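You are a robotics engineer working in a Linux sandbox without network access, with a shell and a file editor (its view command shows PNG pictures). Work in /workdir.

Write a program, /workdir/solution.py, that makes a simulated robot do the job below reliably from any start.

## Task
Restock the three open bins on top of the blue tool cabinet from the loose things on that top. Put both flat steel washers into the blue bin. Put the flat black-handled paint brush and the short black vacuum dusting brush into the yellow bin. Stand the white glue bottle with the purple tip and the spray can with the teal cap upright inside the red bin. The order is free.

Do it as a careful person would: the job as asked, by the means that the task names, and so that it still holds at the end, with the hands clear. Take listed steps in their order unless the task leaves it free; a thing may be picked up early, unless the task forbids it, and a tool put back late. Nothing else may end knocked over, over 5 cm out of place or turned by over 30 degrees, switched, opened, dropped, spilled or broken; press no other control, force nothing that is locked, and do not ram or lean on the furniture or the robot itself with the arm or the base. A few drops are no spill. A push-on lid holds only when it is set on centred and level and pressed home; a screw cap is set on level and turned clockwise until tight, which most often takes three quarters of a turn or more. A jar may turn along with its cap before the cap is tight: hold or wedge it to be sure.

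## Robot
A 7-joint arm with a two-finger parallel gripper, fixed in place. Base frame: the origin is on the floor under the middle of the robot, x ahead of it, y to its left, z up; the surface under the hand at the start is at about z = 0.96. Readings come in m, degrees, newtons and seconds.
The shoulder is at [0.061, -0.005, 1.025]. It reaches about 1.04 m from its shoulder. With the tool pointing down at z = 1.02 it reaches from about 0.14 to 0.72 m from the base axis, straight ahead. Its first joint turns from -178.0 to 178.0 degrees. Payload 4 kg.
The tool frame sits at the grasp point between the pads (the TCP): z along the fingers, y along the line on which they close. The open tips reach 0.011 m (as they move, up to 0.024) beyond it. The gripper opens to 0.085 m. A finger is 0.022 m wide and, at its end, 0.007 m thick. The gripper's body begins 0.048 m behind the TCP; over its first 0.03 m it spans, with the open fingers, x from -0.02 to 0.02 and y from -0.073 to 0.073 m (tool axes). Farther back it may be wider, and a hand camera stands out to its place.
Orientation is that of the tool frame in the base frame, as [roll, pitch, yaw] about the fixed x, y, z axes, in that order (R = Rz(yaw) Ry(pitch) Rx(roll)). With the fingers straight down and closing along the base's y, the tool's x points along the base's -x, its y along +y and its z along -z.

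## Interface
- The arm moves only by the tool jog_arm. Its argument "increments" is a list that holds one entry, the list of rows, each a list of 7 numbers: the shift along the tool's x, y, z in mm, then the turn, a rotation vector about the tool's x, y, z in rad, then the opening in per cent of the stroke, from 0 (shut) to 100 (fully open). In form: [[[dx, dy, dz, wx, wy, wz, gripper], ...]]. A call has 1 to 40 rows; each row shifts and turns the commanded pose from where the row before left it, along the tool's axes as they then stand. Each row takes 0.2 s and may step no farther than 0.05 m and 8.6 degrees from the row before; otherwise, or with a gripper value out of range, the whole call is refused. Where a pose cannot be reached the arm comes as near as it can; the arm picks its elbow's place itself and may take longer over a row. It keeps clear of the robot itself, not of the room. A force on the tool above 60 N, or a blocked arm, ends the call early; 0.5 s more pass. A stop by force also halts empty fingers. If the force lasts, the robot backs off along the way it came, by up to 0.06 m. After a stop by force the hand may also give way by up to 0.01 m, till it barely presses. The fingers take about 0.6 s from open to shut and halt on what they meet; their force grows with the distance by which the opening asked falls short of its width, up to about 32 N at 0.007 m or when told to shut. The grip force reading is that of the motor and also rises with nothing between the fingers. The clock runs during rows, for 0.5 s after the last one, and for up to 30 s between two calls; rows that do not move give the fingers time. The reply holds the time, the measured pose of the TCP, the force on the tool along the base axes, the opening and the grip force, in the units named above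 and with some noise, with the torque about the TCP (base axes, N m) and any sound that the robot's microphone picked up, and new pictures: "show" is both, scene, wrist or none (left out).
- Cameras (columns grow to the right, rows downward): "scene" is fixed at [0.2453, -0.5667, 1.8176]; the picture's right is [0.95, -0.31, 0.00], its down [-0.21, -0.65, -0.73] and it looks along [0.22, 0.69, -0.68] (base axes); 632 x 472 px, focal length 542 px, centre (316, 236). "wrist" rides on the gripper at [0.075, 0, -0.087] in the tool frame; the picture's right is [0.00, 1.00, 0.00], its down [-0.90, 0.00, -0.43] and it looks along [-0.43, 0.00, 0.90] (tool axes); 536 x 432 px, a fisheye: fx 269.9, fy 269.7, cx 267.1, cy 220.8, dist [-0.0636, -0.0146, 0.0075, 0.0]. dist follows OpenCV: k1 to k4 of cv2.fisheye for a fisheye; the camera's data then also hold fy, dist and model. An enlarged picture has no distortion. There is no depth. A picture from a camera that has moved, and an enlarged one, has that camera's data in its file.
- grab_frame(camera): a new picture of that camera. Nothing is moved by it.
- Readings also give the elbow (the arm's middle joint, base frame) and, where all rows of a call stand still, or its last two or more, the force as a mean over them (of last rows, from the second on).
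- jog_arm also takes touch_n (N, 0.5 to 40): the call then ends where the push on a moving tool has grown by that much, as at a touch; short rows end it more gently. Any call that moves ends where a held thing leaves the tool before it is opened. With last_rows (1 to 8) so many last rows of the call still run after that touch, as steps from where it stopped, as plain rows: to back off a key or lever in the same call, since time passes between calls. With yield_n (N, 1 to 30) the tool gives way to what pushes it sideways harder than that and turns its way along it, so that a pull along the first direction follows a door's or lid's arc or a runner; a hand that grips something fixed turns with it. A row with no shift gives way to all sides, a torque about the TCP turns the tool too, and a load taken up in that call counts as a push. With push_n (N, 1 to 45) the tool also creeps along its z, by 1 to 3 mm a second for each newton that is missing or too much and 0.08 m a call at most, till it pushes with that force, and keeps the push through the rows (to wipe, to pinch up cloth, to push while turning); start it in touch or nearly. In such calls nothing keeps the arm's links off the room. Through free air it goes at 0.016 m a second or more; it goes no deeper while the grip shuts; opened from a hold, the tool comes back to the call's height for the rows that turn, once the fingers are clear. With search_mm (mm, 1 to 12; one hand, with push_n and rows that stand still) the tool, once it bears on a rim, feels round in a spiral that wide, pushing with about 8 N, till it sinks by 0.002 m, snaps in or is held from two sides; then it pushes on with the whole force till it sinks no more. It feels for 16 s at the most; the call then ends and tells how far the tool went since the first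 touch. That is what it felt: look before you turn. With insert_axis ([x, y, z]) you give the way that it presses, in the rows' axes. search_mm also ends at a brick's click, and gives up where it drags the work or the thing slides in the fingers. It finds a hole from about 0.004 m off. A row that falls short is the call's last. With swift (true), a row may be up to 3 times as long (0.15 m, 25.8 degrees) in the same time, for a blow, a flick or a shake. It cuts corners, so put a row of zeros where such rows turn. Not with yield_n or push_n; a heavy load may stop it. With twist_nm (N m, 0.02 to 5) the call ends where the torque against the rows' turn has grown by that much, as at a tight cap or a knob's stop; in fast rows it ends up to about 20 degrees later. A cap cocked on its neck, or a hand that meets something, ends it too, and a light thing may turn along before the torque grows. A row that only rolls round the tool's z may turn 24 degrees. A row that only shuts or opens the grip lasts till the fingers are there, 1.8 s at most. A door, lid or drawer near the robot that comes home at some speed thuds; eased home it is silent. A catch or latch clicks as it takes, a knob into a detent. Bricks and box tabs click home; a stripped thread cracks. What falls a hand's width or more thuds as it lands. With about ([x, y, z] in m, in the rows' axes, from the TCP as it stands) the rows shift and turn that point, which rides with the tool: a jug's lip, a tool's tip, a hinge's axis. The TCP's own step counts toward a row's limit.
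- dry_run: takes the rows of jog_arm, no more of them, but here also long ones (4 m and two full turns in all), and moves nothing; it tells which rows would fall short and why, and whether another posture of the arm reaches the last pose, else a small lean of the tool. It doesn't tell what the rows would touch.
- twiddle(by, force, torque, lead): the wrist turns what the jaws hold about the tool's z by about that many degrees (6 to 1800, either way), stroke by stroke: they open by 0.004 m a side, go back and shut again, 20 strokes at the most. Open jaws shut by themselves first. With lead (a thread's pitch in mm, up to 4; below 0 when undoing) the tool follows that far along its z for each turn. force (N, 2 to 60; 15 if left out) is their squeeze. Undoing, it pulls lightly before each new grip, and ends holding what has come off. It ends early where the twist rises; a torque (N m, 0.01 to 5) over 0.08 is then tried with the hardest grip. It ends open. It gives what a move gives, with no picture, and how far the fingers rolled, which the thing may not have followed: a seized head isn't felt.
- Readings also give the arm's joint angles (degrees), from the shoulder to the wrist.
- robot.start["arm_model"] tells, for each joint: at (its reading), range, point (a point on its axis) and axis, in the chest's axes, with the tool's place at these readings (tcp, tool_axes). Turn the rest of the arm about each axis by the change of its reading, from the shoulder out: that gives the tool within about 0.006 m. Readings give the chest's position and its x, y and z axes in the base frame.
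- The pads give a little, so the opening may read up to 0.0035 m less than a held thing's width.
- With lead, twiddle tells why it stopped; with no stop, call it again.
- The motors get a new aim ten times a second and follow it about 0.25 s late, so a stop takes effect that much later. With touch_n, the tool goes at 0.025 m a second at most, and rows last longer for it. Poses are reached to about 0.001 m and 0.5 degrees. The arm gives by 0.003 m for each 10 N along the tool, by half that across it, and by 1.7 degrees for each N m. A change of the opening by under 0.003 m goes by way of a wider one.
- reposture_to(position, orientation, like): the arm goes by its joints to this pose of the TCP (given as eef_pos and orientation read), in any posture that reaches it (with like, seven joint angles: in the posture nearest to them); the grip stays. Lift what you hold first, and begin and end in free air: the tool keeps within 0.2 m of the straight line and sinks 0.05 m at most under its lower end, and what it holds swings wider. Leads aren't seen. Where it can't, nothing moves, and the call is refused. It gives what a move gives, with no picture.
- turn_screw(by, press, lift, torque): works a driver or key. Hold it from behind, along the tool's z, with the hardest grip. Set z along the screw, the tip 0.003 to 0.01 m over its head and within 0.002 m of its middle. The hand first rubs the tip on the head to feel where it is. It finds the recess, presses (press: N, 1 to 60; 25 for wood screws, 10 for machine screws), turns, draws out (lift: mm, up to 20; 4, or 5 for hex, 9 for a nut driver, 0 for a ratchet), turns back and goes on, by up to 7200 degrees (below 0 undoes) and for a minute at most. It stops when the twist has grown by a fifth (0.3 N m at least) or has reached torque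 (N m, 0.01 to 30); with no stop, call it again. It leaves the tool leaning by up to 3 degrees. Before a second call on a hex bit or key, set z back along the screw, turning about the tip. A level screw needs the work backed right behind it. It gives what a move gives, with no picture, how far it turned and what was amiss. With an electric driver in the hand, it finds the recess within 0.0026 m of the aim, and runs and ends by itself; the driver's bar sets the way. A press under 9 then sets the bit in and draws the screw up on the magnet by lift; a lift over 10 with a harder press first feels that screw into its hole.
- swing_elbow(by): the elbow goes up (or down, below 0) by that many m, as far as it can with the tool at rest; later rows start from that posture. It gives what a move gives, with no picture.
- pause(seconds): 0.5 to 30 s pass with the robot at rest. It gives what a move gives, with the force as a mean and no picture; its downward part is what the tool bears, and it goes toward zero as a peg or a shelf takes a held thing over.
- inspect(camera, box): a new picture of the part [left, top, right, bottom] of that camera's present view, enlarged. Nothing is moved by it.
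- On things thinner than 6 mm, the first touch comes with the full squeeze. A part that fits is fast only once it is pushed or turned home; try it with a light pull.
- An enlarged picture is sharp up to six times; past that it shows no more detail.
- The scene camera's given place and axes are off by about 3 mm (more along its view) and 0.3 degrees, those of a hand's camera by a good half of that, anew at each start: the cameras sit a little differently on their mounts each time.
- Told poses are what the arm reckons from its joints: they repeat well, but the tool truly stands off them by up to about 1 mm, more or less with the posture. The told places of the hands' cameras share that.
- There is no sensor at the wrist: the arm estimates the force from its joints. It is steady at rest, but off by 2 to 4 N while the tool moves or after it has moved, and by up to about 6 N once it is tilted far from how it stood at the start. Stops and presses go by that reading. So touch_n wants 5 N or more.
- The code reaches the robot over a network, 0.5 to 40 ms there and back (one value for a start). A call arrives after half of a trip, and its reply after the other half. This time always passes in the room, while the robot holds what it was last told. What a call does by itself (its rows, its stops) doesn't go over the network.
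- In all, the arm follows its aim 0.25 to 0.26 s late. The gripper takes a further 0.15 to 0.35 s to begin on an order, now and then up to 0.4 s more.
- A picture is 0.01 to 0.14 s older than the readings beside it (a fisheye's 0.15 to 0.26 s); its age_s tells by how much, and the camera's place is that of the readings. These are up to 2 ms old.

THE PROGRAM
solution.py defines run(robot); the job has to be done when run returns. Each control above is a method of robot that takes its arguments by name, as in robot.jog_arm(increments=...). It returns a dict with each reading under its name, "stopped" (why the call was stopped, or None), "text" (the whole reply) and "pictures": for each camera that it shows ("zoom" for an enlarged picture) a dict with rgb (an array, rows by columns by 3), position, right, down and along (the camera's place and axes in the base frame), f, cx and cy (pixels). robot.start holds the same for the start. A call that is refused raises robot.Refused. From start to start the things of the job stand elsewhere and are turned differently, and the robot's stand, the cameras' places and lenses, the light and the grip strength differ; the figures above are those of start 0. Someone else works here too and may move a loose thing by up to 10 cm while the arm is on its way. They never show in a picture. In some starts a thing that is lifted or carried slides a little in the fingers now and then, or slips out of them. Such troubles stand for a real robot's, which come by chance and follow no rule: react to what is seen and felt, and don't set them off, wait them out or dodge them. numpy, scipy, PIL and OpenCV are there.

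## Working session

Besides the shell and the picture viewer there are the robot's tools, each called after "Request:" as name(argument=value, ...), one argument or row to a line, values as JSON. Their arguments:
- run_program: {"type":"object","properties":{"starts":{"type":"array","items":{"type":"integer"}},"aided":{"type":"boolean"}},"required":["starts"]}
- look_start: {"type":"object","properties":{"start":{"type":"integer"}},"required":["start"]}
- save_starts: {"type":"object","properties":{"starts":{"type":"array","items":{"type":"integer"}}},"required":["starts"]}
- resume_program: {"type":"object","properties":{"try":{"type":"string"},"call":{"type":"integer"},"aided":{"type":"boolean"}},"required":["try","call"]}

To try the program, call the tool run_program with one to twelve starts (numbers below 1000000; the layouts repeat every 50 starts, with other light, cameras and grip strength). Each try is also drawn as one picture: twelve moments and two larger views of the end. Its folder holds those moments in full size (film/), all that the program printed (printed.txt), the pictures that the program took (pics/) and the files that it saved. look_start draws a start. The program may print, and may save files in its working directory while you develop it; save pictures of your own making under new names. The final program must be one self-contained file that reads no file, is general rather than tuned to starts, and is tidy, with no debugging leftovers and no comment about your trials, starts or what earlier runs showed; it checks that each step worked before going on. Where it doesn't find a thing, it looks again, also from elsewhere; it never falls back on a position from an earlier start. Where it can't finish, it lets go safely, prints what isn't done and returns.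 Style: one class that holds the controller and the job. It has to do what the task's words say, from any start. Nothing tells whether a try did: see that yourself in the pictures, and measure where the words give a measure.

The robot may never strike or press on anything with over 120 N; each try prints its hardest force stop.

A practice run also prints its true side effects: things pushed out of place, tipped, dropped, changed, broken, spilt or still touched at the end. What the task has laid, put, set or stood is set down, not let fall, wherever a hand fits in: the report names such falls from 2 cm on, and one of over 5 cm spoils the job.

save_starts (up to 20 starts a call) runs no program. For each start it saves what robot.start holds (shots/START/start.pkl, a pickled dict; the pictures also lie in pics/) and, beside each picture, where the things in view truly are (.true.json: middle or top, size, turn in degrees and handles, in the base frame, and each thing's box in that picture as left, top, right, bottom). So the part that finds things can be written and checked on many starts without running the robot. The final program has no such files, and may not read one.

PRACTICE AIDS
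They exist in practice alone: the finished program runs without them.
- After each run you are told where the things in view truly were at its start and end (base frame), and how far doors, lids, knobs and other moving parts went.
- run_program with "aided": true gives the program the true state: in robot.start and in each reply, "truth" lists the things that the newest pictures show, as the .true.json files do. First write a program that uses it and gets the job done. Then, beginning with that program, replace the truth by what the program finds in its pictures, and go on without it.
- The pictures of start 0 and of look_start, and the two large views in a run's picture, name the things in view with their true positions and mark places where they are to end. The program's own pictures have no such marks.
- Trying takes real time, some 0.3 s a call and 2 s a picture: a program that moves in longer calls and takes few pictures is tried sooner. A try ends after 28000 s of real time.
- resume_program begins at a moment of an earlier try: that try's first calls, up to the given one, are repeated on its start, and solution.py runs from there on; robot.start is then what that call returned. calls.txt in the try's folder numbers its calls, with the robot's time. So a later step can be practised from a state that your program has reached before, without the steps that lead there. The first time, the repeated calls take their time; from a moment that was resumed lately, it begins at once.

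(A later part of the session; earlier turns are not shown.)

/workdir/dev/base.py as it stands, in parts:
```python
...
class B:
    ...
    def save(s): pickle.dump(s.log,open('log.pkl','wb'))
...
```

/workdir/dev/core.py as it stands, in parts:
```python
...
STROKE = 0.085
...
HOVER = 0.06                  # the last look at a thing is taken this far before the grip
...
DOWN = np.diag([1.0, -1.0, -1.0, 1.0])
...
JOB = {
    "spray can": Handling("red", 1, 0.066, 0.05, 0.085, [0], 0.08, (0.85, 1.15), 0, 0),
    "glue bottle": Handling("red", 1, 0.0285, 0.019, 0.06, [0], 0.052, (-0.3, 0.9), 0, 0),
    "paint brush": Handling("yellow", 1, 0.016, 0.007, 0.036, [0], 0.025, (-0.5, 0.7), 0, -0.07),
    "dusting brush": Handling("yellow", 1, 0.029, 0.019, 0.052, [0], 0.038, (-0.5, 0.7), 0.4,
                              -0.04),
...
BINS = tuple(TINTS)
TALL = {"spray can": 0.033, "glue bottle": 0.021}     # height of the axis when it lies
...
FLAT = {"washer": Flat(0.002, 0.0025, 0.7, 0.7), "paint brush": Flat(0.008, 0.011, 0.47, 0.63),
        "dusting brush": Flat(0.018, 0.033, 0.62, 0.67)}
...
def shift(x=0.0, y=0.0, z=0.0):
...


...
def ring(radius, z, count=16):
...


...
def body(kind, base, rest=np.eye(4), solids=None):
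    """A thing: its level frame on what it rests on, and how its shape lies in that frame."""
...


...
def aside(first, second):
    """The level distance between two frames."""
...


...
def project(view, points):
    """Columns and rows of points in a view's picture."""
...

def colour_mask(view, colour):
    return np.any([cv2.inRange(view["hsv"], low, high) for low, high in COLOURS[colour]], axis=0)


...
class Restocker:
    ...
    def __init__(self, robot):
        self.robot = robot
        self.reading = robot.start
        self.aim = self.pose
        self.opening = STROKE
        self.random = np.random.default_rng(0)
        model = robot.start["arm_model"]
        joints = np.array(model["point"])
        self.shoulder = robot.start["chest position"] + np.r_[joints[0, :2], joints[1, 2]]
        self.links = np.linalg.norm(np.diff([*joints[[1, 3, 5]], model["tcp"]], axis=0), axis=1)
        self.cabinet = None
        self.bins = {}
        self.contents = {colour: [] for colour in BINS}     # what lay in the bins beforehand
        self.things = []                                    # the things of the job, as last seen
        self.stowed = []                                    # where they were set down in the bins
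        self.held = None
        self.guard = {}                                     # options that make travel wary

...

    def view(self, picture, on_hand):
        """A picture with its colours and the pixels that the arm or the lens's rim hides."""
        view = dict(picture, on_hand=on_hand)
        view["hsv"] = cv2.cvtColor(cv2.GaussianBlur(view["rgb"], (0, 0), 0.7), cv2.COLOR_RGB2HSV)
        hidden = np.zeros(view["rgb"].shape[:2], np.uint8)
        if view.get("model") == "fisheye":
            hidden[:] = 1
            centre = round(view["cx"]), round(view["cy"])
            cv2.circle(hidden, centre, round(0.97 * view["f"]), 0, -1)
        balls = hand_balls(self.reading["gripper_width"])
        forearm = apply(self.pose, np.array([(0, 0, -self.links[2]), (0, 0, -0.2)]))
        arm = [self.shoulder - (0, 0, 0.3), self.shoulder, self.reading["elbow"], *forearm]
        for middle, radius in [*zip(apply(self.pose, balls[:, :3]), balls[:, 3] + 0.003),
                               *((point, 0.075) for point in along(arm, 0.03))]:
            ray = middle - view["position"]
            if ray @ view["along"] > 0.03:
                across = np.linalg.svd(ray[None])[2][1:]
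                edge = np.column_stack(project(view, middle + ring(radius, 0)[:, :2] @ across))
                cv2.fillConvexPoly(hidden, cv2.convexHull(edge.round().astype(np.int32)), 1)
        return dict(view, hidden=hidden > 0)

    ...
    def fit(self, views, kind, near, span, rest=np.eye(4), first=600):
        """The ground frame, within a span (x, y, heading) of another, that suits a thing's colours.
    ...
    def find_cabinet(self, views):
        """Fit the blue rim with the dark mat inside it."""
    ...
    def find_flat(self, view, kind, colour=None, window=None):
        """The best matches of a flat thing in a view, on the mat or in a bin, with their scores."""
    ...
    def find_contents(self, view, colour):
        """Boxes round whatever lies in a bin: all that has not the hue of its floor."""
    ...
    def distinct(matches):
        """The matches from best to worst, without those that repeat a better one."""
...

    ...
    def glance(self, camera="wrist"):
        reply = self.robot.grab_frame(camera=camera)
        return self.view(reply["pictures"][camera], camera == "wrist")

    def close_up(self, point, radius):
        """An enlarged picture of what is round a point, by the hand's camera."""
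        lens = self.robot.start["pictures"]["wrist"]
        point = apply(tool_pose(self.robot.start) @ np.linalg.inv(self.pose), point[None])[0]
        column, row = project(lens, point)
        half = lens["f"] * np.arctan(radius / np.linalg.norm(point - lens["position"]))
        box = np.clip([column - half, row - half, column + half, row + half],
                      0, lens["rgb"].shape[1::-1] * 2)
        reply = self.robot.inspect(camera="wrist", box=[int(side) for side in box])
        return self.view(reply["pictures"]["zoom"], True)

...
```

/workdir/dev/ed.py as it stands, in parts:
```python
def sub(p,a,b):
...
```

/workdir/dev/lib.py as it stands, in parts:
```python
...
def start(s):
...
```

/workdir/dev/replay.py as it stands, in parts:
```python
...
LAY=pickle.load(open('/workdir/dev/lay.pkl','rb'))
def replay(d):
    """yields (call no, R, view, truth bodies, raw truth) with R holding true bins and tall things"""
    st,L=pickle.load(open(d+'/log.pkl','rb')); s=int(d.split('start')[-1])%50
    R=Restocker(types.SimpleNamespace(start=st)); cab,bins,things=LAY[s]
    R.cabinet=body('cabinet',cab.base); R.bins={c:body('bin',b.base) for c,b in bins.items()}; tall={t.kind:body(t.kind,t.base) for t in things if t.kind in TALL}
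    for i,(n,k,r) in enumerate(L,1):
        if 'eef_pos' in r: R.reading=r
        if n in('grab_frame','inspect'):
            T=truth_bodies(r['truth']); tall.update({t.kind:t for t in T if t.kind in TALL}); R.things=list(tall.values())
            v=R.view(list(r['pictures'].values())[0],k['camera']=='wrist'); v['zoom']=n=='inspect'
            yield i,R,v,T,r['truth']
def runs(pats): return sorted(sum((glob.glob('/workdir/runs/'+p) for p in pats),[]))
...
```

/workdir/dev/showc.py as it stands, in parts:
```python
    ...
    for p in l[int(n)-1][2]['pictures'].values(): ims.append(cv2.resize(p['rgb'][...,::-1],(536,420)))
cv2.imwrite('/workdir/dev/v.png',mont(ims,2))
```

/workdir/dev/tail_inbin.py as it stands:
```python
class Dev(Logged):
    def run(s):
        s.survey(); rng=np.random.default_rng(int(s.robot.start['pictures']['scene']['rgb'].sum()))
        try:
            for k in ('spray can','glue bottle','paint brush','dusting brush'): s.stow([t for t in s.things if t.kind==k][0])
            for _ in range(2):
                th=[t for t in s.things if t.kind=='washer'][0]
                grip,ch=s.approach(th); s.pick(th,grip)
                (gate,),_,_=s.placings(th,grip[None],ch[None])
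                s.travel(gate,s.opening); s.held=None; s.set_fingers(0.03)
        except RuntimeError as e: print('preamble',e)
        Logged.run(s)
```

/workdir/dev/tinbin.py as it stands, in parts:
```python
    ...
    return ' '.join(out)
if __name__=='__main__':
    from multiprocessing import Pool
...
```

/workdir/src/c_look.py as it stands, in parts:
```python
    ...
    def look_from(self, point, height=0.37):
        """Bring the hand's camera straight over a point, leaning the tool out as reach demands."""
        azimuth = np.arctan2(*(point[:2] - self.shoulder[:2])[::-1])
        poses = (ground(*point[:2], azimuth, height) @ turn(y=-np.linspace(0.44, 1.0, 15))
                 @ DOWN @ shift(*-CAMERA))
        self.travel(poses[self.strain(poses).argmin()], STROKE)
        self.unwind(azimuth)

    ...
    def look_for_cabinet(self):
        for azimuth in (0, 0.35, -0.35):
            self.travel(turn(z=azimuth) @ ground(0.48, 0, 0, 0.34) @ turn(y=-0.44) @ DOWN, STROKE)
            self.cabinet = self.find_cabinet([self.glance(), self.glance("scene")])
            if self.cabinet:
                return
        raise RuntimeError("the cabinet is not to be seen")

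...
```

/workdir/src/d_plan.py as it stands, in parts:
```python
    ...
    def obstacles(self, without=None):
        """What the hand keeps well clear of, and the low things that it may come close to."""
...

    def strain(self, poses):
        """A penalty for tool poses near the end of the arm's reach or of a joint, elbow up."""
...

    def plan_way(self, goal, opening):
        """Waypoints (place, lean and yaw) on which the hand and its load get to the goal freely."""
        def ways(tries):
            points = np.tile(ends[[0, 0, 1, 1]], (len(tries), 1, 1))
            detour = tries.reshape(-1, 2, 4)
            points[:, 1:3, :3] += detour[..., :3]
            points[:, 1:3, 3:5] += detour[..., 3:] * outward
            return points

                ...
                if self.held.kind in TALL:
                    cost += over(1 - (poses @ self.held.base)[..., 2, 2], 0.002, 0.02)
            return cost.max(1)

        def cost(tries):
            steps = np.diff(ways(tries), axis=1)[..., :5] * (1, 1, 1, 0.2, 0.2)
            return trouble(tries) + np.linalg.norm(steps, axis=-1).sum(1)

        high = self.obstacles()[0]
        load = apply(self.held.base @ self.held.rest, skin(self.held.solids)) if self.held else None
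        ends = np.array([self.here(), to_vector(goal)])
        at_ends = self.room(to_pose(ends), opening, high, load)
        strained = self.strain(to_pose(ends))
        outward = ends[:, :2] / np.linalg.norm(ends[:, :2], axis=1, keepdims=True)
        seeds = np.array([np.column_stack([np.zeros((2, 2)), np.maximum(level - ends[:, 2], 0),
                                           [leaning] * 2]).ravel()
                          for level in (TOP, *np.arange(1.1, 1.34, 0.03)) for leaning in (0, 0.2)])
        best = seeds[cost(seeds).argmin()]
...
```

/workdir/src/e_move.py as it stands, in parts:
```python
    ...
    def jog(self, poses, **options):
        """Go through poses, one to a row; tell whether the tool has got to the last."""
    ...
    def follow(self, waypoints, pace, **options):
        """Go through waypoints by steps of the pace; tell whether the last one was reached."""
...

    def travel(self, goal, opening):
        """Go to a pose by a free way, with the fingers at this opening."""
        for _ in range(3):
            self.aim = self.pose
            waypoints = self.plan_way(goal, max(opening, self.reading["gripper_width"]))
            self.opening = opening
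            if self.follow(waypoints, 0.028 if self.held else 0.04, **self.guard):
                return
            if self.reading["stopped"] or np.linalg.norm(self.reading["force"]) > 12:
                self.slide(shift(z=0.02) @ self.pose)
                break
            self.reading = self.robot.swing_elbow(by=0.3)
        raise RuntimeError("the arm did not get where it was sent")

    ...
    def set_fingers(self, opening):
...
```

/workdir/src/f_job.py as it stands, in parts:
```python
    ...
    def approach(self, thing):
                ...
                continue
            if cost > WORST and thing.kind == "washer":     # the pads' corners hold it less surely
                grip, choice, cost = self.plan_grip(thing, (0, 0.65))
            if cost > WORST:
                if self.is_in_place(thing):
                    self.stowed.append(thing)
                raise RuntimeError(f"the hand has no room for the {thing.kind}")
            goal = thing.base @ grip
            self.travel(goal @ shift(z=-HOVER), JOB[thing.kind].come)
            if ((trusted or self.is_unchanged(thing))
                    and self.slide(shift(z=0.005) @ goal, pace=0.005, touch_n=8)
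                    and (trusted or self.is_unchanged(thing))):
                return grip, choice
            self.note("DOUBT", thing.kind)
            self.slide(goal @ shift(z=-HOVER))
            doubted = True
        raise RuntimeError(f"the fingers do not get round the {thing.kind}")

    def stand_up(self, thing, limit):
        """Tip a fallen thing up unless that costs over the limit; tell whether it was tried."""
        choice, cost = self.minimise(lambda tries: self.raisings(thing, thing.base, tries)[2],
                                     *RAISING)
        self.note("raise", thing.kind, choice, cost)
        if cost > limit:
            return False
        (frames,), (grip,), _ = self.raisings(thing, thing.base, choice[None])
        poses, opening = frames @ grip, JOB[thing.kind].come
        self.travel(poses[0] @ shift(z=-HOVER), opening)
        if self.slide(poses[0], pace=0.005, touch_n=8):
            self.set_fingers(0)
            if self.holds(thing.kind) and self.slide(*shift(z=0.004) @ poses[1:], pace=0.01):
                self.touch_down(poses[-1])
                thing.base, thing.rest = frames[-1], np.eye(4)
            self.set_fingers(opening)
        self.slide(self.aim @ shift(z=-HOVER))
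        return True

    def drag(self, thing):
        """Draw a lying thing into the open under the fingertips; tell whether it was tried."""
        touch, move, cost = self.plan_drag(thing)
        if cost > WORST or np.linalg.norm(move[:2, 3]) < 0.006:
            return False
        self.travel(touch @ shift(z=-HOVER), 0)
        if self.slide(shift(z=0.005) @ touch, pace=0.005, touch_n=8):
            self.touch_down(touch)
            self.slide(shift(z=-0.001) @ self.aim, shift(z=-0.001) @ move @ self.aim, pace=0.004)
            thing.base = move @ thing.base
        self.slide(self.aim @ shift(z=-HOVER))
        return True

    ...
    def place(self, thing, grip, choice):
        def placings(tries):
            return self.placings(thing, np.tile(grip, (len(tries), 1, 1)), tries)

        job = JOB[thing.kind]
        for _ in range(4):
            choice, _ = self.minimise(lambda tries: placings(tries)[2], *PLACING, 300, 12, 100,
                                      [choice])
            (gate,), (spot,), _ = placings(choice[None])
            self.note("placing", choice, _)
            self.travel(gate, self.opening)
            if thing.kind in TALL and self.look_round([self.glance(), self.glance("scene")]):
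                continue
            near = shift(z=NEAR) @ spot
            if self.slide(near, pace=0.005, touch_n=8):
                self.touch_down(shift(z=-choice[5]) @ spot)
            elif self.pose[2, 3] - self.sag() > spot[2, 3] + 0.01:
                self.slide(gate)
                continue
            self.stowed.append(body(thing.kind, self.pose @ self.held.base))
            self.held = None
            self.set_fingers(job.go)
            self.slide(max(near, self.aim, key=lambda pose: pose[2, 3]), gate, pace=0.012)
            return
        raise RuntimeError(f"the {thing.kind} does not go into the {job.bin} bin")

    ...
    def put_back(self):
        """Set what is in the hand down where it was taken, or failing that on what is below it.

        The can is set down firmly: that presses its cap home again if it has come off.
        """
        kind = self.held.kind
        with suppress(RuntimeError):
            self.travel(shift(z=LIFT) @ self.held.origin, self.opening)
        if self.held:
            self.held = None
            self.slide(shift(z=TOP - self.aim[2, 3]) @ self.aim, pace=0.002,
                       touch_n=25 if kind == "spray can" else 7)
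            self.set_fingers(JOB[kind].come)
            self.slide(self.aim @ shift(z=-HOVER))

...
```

```bash
cd /workdir; awk -F'[# ]' '/^#/{n=$2} (n>=228&&n<=242)||(n>=272&&n<=286)' runs/040_start214/notes.txt | grep -v -E "grab_frame|round|flat|inspect" | cut -c1-215; python3 - <<'E'
import sys; sys.path.insert(0,'dev')
from replay import *
from PIL import Image
ims=[]
for i,R,v,T,raw in replay('/workdir/runs/040_start223'):
    if i in (79,82,86):
        rgb=v['rgb'].copy(); m=rgb.copy(); m[colour_mask(v,'purple')]=(255,0,255); m[colour_mask(v,'white')]=(0,255,0); m[v['hidden']]//=2
        ims.append(np.vstack([rgb,m]))
Image.fromarray(np.hstack(ims)).save('dev/v.png')
E
```

```text
    [68] again washer [0.688, -0.005, 0.964] 0.0
    [70] plan washer [-1.845, 0.0, 0.0, 0.0, -0.029, 0.038, 1.119, 0.137, 0.218, 0.002, -0.053, -0.04, 0.219] 105.22
    [72] plan washer [-1.146, 0.381, 0.0, 0.0, -0.028, 0.018, 0.749, -0.024, -0.037, 0.006, -0.049, 0.023, 0.266] 1.19
    [72] way [0.0, 0.0, 0.0, 0.0, 0.0, 0.0, 0.054, 0.0] 0.0
#230 jog_arm 16  t 372.1 [0.6793, 0.013, 1.0457] [-179.9, -22.0, -65.7] F [-2.0, 0.1, 0.0] w 0.0384 0.0 q [25, 42, 32, 54, -1, 80, -67]  
    [73] again washer [0.687, -0.003, 0.964] 0.002
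#233 jog_arm 14 {'touch_n': 8} t 375.7 [0.6892, -0.0078, 0.9953] [-179.9, -22.0, -65.7] F [-1.5, 0.5, 0.0] w 0.0384 0.1 q [24, 44, 32, 60, -1, 72, -66]  
    [73] again washer [0.687, -0.003, 0.964] 0.003
#236 jog_arm 10 {'touch_n': 6} t 378.4 [0.689, -0.0079, 0.9888] [180.0, -21.9, -65.7] F [-1.0, -0.1, 1.5] w 0.0384 0.3 q [24, 44, 32, 60, -1, 72, -67] stopped in row 9: the force on the tool changed by as much as wa
#237 jog_arm 3  t 379.5 [0.689, -0.0079, 0.9888] [180.0, -22.0, -65.7] F [-0.7, -0.2, 3.1] w 0.0384 0.5 q [24, 44, 32, 60, -1, 72, -67]  
#238 jog_arm 3  t 381.1 [0.6891, -0.0083, 0.99] [-179.9, -22.1, -65.7] F [-1.7, -0.8, 4.7] w 0.0244 0.8 q [24, 44, 32, 60, -1, 72, -67]  
#239 jog_arm 3  t 382.6 [0.6889, -0.0084, 0.9901] [-179.9, -22.1, -65.7] F [-2.8, -0.9, 4.8] w 0.0232 7.1 q [24, 44, 32, 60, -1, 72, -67]  
#240 jog_arm 8  t 383.6 [0.6879, -0.007, 0.9942] [-179.8, -22.1, -65.8] F [-3.1, 1.0, 0.4] w 0.0205 0.1 q [24, 43, 32, 60, -1, 72, -67] stopped in row 3: the held thing left the tool; the commanded pose is now the m
    [73] TROUBLE the washer slipped out of the fingers
    [73] way [-0.102, 0.01, 0.122, 0.055, 0.009, 0.006, 0.0, -0.025] 0.01
#241 jog_arm 14  t 387.5 [0.4367, -0.1829, 1.2202] [179.6, -25.0, -25.6] F [-2.2, -0.3, -0.6] w 0.0851 0.0 q [17, -5, 38, 84, 5, 75, -4]  
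#242 reposture_to  {'position': [0.4367, -0.1829, 1.2202], 'orientation': [179.6, -25.0, -25.6], 'like': [25.96674833273778, 15, 0, 60, 0, 80, 0]} t 389.3 [0.4366, -0.1831, 1.2204] [179.6, -25.0, -25.6] F [-1.7, 0.9
    [76] again washer [0.684, -0.003, 0.964] 0.0
    [79] plan washer [-1.794, 0.0, 0.0, 0.0, -0.035, 0.032, 1.311, 0.004, 0.031, 0.0, 0.0, 0.005, 0.099] 95.81
    [81] plan washer [-1.144, 0.37, 0.0, 0.0, -0.03, 0.012, 0.683, -0.023, -0.085, 0.004, -0.051, 0.031, 0.201] 0.89
    [81] way [0.0, 0.0, 0.0, 0.0, 0.0, 0.0, 0.054, 0.0] 0.0
#274 jog_arm 16  t 417.3 [0.6759, 0.0156, 1.0464] [-179.9, -21.4, -64.9] F [-1.5, 0.0, 0.2] w 0.0384 0.0 q [22, 40, 24, 55, 5, 80, -70]  
    [82] again washer [0.683, -0.001, 0.964] 0.002
#277 jog_arm 14 {'touch_n': 8} t 420.9 [0.6856, -0.0052, 0.9958] [-179.9, -21.4, -64.9] F [-2.0, -0.2, -0.2] w 0.0384 0.0 q [20, 42, 24, 60, 4, 72, -69]  
    [82] again washer [0.683, -0.001, 0.964] 0.003
#280 jog_arm 10 {'touch_n': 6} t 423.8 [0.686, -0.0044, 0.9888] [-179.9, -21.4, -64.9] F [-2.9, 0.2, 4.9] w 0.0389 0.8 q [20, 42, 24, 61, 4, 71, -70]  
#281 jog_arm 3  t 424.9 [0.686, -0.0044, 0.9887] [-179.9, -21.5, -64.9] F [-3.2, 0.3, 6.4] w 0.0389 1.4 q [20, 42, 24, 61, 4, 71, -70]  
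#282 jog_arm 3  t 426.9 [0.6862, -0.0048, 0.9898] [-179.7, -21.5, -65.0] F [-2.5, 0.0, 7.3] w 0.0265 0.6 q [20, 42, 24, 61, 4, 71, -70]  
#283 jog_arm 3  t 428.8 [0.6863, -0.0047, 0.9902] [-179.5, -21.4, -65.1] F [-2.0, -0.4, 2.7] w 0.0221 1.0 q [20, 42, 24, 61, 4, 71, -70] stopped in row 3: the held thing left the tool; the commanded pose is now the 
#284 jog_arm 3  t 430.4 [0.6864, -0.0044, 0.9893] [-179.6, -21.3, -65.1] F [-1.9, -0.5, 1.0] w 0.038 0.4 q [20, 42, 24, 61, 4, 71, -70]  
#285 jog_arm 7  t 432.3 [0.6759, 0.0163, 1.0454] [-179.8, -21.2, -64.9] F [-1.3, 0.9, -1.8] w 0.0375 0.0 q [22, 40, 24, 55, 5, 80, -70]  
    [82] TROUBLE the grip on the washer failed
    [82] way [0.0, 0.0, 0.085, 0.0, 0.0, 0.0, 0.0, 0.0] 0.0
#286 jog_arm 14  t 435.7 [0.4218, -0.1989, 1.2196] [-180.0, -24.9, -29.2] F [-0.6, -0.6, -0.2] w 0.0851 0.0 q [3, -5, 28, 84, 4, 75, -4]  
```

View /workdir/dev/v.png

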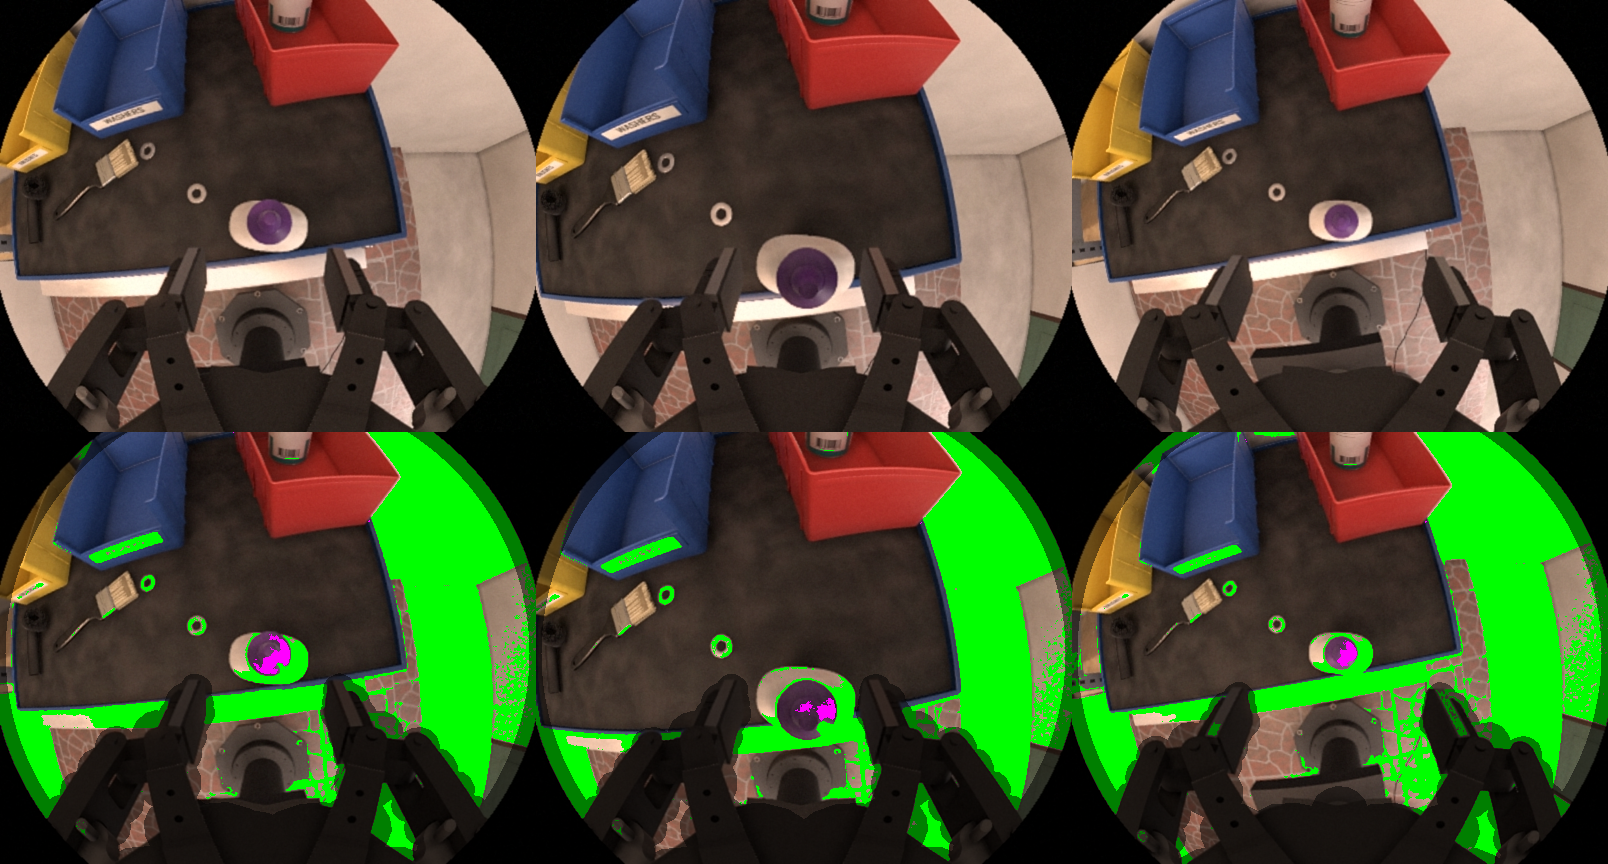

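```bash
cd /workdir; cat > dev/cast.py <<'E'
from replay import *
def cast(rgb):
    p=cv2.blur(rgb,(5,5))[::4,::4].reshape(-1,3).astype(float); p=p[(p.min(1)>25)&(p.max(1)<245)]
    return np.median(p/p.mean(1,keepdims=True),axis=0)
out=[]
for d in runs(['03[1237]_*','040_*','039_*','02[89]_*','030_*']):
    try: st,L=pickle.load(open(d+'/log.pkl','rb'))
    except Exception: continue
    c0=cast(st['pictures']['wrist']['rgb']); s0=cast(st['pictures']['scene']['rgb'])
    cs=np.array([cast(r['pictures']['wrist']['rgb']) for n,k,r in L if n=='grab_frame' and k['camera']=='wrist'][:25])
    px=[];pw=[]
    for n,k,r in L:
        if n=='grab_frame' and k['camera']=='wrist':
            v=r['pictures']['wrist']
            for t in r.get('truth') or []:
                if t['name']=='glue bottle' and 'centre' in t and abs(t['centre'][2]-1.047)<0.001:
                    c=np.array(t['centre']); 
                    if np.linalg.norm((v['position']-c)[:2])<0.06:
                        u,w=project(v,ring(0.01,0.061,24)+c); b=cv2.GaussianBlur(v['rgb'],(0,0),0.7); px.append(b[w.round().astype(int),u.round().astype(int)])
    if not px: continue
    px=np.vstack(px)[None]; h=cv2.cvtColor(px,cv2.COLOR_RGB2HSV)[0]; h2=cv2.cvtColor(np.uint8((px/c0).clip(0,255)),cv2.COLOR_RGB2HSV)[0]
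    q=lambda a:np.percentile(a,[3,50,97]).astype(int)
    out.append((c0[0]/c0[2],f"{d[-12:-8]}{d[-3:]} R/B {c0[0]/c0[2]:.2f} G {c0[1]:.2f} run {np.percentile(cs[:,0]/cs[:,2],[5,50,95]).round(2)} scene {s0[0]/s0[2]:.2f} {s0[1]:.2f} hue {q(h[:,0])} sat {q(h[:,1])} v {q(h[:,2])[0]} -> {q(h2[:,0])} {q(h2[:,1])}"))
out.sort()
print(len(out)); print('\n'.join(o[1] for o in out[:6]+out[len(out)//2-2:len(out)//2+2]+out[-10:]))
E
python3 dev/cast.py
```

```text
Traceback (most recent call last):
  File "/workdir/dev/cast.py", line 19, in <module>
    u,w=project(v,ring(0.01,0.061,24)+c); b=cv2.GaussianBlur(v['rgb'],(0,0),0.7); px.append(b[w.round().astype(int),u.round().astype(int)])
                                                                                            ~^^^^^^^^^^^^^^^^^^^^^^^^^^^^^^^^^^^^^^^^^^^^^
IndexError: index 613 is out of bounds for axis 1 with size 536
```

```bash
cd /workdir; sed -i "s/if np.linalg.norm((v\['position'\]-c)\[:2\])<0.06:/if np.linalg.norm((v['position']-c)[:2])<0.06 and v['position'][2]>1.2:/" dev/cast.py; python3 dev/cast.py 2>&1 | tail -24
```

```text
59
029_128 R/B 0.99 G 0.99 run [0.98 1.01 1.07] scene 1.06 0.99 hue [132 134 136] sat [ 77 123 139] v 87 -> [132 135 137] [ 72 122 138]
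030_128 R/B 0.99 G 0.99 run [0.98 1.01 1.07] scene 1.06 0.99 hue [132 134 136] sat [ 78 123 141] v 79 -> [132 135 137] [ 73 121 139]
031_170 R/B 1.01 G 0.99 run [1.01 1.05 1.11] scene 1.09 0.99 hue [130 136 138] sat [ 81 110 124] v 68 -> [129 135 137] [ 81 110 124]
029_129 R/B 1.04 G 0.99 run [1.03 1.05 1.1 ] scene 1.07 1.00 hue [134 136 137] sat [109 122 136] v 78 -> [132 134 135] [109 123 137]
030_129 R/B 1.04 G 0.99 run [1.03 1.05 1.1 ] scene 1.07 1.00 hue [134 135 137] sat [111 122 135] v 77 -> [132 134 135] [111 123 136]
031_173 R/B 1.04 G 0.99 run [1.04 1.06 1.12] scene 1.08 0.99 hue [133 136 137] sat [ 88 116 133] v 52 -> [131 134 136] [ 91 118 134]
031_195 R/B 1.13 G 0.99 run [1.11 1.14 1.19] scene 1.01 1.00 hue [136 139 141] sat [ 80 115 131] v 62 -> [129 134 135] [ 89 122 137]
040_215 R/B 1.13 G 1.00 run [1.09 1.13 1.18] scene 1.06 1.01 hue [137 138 141] sat [ 83 111 126] v 67 -> [130 133 135] [ 93 119 134]
031_177 R/B 1.13 G 0.99 run [1.11 1.15 1.2 ] scene 1.16 1.00 hue [136 139 141] sat [ 88 118 138] v 67 -> [130 134 135] [ 97 125 144]
037_201 R/B 1.13 G 0.99 run [1.1  1.14 1.22] scene 1.13 1.00 hue [135 139 142] sat [ 82 114 127] v 51 -> [128 134 136] [ 92 121 134]
033_189 R/B 1.18 G 0.99 run [1.16 1.2  1.27] scene 1.12 1.00 hue [139 142 145] sat [ 81 113 127] v 67 -> [131 134 135] [ 95 124 137]
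032_183 R/B 1.19 G 0.99 run [1.15 1.17 1.23] scene 1.14 0.99 hue [138 140 143] sat [ 65 112 129] v 47 -> [128 133 134] [ 80 123 140]
032_180 R/B 1.19 G 1.00 run [1.14 1.19 1.28] scene 1.09 1.00 hue [137 142 147] sat [ 63 103 120] v 52 -> [127 133 136] [ 76 115 132]
032_179 R/B 1.19 G 0.99 run [1.15 1.21 1.27] scene 1.14 1.00 hue [140 143 146] sat [ 82 111 129] v 51 -> [130 134 136] [ 96 122 138]
028_124 R/B 1.20 G 1.00 run [1.15 1.18 1.25] scene 1.08 1.01 hue [139 142 144] sat [ 80 107 124] v 62 -> [129 133 135] [ 96 120 134]
039_226 R/B 1.22 G 0.98 run [1.22 1.24 1.31] scene 1.05 0.99 hue [141 144 151] sat [ 64 107 126] v 64 -> [130 134 135] [ 78 119 138]
033_193 R/B 1.22 G 0.99 run [1.16 1.21 1.3 ] scene 1.17 1.00 hue [141 144 147] sat [ 69 101 121] v 54 -> [128 133 136] [ 86 115 134]
033_196 R/B 1.22 G 0.99 run [1.18 1.24 1.29] scene 1.11 0.99 hue [140 143 146] sat [ 70 108 130] v 71 -> [128 133 135] [ 88 122 142]
031_191 R/B 1.25 G 0.98 run [1.2  1.25 1.33] scene 1.22 0.99 hue [141 144 147] sat [ 74 110 127] v 64 -> [128 133 134] [ 89 123 139]
040_223 R/B 1.40 G 0.97 run [1.35 1.43 1.53] scene 1.08 1.00 hue [148 154 161] sat [ 71 109 121] v 53 -> [128 134 137] [ 84 120 137]
```

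```bash
cd /workdir; python3 - <<'E'
import sys
sys.path.insert(0,'dev')
from ed import *
sub('src/a_head.py','''def colour_mask(view, colour):''','''def colour_cast(picture):
    """The tint that the light and the camera give to grey, which most of the room is."""
    pixels = cv2.blur(picture["rgb"], (5, 5)).reshape(-1, 3)
    pixels = pixels[pixels.min(1) > 25]
    return np.median(pixels / pixels.mean(1, keepdims=True), axis=0)


def colour_mask(view, colour):''')
sub('src/b_see.py','''        self.cabinet = None
''','''        self.casts = {camera: colour_cast(robot.start["pictures"][camera])
                      for camera in ("scene", "wrist")}
        self.cabinet = None
''')
sub('src/b_see.py','''    def view(self, picture, on_hand):
        """A picture with its colours and the pixels that the arm or the lens's rim hides."""
        view = dict(picture, on_hand=on_hand)
''','''    def view(self, picture, camera):
        """A picture with its true colours and the pixels that the arm or the lens's rim hides."""
        view = dict(picture, on_hand=camera == "wrist")
        view["rgb"] = np.uint8(np.clip(picture["rgb"] / self.casts[camera] + 0.5, 0, 255))
''')
sub('src/c_look.py','self.view(reply["pictures"][camera], camera == "wrist")','self.view(reply["pictures"][camera], camera)')
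sub('src/c_look.py','self.view(reply["pictures"]["zoom"], True)','self.view(reply["pictures"]["zoom"], "wrist")')
sub('dev/replay.py',"k['camera']=='wrist');","k['camera']);")
E
cat > dev/twb.py <<'E'
from replay import *
import core
orig=core.colour_cast
def one(d):
    res=[]
    for wb in (0,1):
        core.colour_cast=orig if wb else (lambda p:np.ones(3))
        V=list(replay(d)); R=V[0][1]; s=int(d.split('start')[-1])%50; cab,bins,things=LAY[s]
        R.things=[body(t.kind,t.base) for t in things if t.kind in TALL]
        first=[v for i,_,v,T,raw in V[2:13]]; wide=[v for v in first if not v['zoom']]; close=[v for v in first if v['zoom']]
        c=R.find_cabinet([V[0][2],V[1][2]]); o=[1000*aside(c.base,cab.base) if c else 999]
        o+=[R.fit(wide,c,bins[c].base,(0.015,0.015,0.1))[1] for c in BINS]
        o+=[R.fit(wide,k,[t for t in things if t.kind==k][0].base,(0.13,0.13,0))[1] for k in TALL]
        for k in FLAT:
            f=R.distinct([t for v in close for t in R.find_flat(v,k)]); n=JOB[k].count
            o+=[f[n-1].score if len(f)>=n else 0, len(f)-n]
        R.things=[]
        Z=[v for i,_,v,T,raw in V if v['zoom']]
        for k in FLAT:
            col=JOB[k].bin; v=[v for v in Z if np.linalg.norm(v['position'][:2]-bins[col].base[:2,3])<0.07][-1]
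            f=R.find_flat(v,k,col); n=JOB[k].count
            o+=[f[n-1].score if len(f)>=n else 0]
        v=[v for v in Z[5:] if np.linalg.norm(v['position'][:2]-bins['yellow'].base[:2,3])<0.07][0]
        o+=[sum(len(R.find_contents([v for v in Z[5:] if np.linalg.norm(v['position'][:2]-bins[c].base[:2,3])<0.07][0],c)) for c in BINS)]
        res.append(d[-3:]+' '+' '.join(f'{x:.2f}'.lstrip('0') if isinstance(x,(float,np.floating)) else str(x) for x in o))
    return '\n'.join(res)
if __name__=='__main__':
    from multiprocessing import Pool
    print('cab red blue yel can glue | wash x paint x dust x | inbin wash paint dust | contents')
    print('\n'.join(Pool(2).map(one,runs(['040_*223','031_*191','033_*196','033_*193','037_*201','031_*177','031_*173','031_*170','030_*128','037_*206']))))
E
time python3 dev/twb.py 2>&1 | tail -24
```

```text
cab red blue yel can glue | wash x paint x dust x | inbin wash paint dust | contents
128 8.24 .26 .35 .18 .32 .16 .99 0 .69 1 .89 1 0 0 0 1
128 8.43 .26 .33 .18 .33 .16 .99 0 .70 1 .89 1 0 0 0 1
170 10.62 .27 .20 .20 .28 .35 .99 0 .64 0 .90 1 .99 .79 .86 1
170 10.54 .26 .20 .20 .27 .34 .99 0 .64 0 .90 1 .99 .79 .86 1
173 .96 .31 .25 .27 .26 .36 .99 0 .76 1 .90 1 .99 .82 .85 1
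173 1.06 .32 .19 .33 .24 .36 .99 0 .76 1 .90 1 .99 .82 .84 1
177 4.76 .17 .36 .16 .18 .12 .99 0 .68 1 .84 2 .98 .75 .79 1
177 4.83 .18 .16 .21 .15 .11 .99 0 .68 1 .84 2 .98 .76 .80 1
191 4.97 .16 .42 .14 .35 .18 .99 0 .72 1 .82 2 .97 0 .71 2
191 3.00 .29 .25 .17 .25 .11 .99 0 .72 1 .82 2 .97 .70 .70 1
193 3.86 .16 .25 .12 .37 .33 .99 0 .75 1 .84 0 .97 .77 .74 1
193 4.58 .17 .18 .19 .23 .27 .99 0 .75 1 .84 0 .98 .79 .74 1
196 4.75 .17 .31 .12 .29 .30 .98 0 .68 1 .82 1 .98 .80 .81 1
196 2.65 .25 .18 .16 .21 .26 .98 0 .68 1 .82 1 .97 .84 .76 1
201 5.71 .19 .21 .15 .22 .28 .99 0 .68 1 .85 1 .99 .73 .84 1
201 5.95 .28 .17 .19 .18 .25 .99 0 .68 1 .85 1 .98 .76 .82 1
206 .93 .17 .34 .17 .33 .09 .99 0 .63 1 .78 1 .98 .78 .84 1
206 .69 .20 .24 .19 .25 .10 .99 0 .63 1 .78 1 .98 .80 .83 1
223 4.11 .28 .45 .14 .36 .73 .99 0 .73 1 .87 1 .94 .66 .79 2
223 5.24 .26 .22 .17 .20 .28 .99 0 .74 1 .87 1 .98 .72 .77 1
real	1m51.977s
user	3m6.348s
sys	0m3.546s
```

```bash
cd /workdir; python3 - <<'E'
import sys
sys.path.insert(0,'dev')
from ed import *
sub('src/e_move.py','''    def travel(self, goal, opening):
        """Go to a pose by a free way, with the fingers at this opening."""
        for _ in range(3):
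            self.aim = self.pose
            waypoints = self.plan_way(goal, max(opening, self.reading["gripper_width"]))
            self.opening = opening
            if self.follow(waypoints, 0.028 if self.held else 0.04, **self.guard):
''','''    def travel(self, goal):
        """Go to a pose by a free way."""
        for _ in range(3):
            self.aim = self.pose
            if self.follow(self.plan_way(goal), 0.028 if self.held else 0.04, **self.guard):
''')
sub('src/e_move.py','''        self.opening = opening
        self.jog([self.aim] * 3)
''','''        if opening != self.opening:
            self.opening = opening
            self.jog([self.aim] * 3)
''')
sub('src/d_plan.py','def plan_way(self, goal, opening):','def plan_way(self, goal):')
sub('src/d_plan.py','''        high = self.obstacles()[0]
''','''        high, opening = self.obstacles()[0], max(self.opening, self.reading["gripper_width"])
''')
sub('src/c_look.py','''        self.travel(poses[self.strain(poses).argmin()], STROKE)
''','''        self.travel(poses[self.strain(poses).argmin()])
        self.set_fingers(STROKE)
''')
sub('src/c_look.py','@ DOWN, STROKE)','@ DOWN)')
sub('src/f_job.py','''            self.travel(goal @ shift(z=-HOVER), JOB[thing.kind].come)
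''','''            self.set_fingers(JOB[thing.kind].come)
            self.travel(goal @ shift(z=-HOVER))
''')
sub('src/f_job.py','''        self.travel(poses[0] @ shift(z=-HOVER), opening)
''','''        self.set_fingers(opening)
        self.travel(poses[0] @ shift(z=-HOVER))
''')
sub('src/f_job.py','''        self.travel(touch @ shift(z=-HOVER), 0)
''','''        self.set_fingers(0)
        self.travel(touch @ shift(z=-HOVER))
''')
sub('src/f_job.py','self.travel(gate, self.opening)','self.travel(gate)')
sub('src/f_job.py','self.held.origin, self.opening)','self.held.origin)')
E
sed -i 's/,s\.opening)/)/g' dev/tail_*.py; grep -n "travel(" src/*.py | cut -c1-140; dev/build.sh log
```

```text
src/c_look.py:21:        self.travel(poses[self.strain(poses).argmin()])
src/c_look.py:67:            self.travel(turn(z=azimuth) @ ground(0.48, 0, 0, 0.34) @ turn(y=-0.44) @ DOWN)
src/e_move.py:54:    def travel(self, goal):
src/f_job.py:34:            self.travel(goal @ shift(z=-HOVER))
src/f_job.py:54:        self.travel(poses[0] @ shift(z=-HOVER))
src/f_job.py:70:        self.travel(touch @ shift(z=-HOVER))
src/f_job.py:118:            self.travel(gate)
src/f_job.py:153:            self.travel(shift(z=LIFT) @ self.held.origin)
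```

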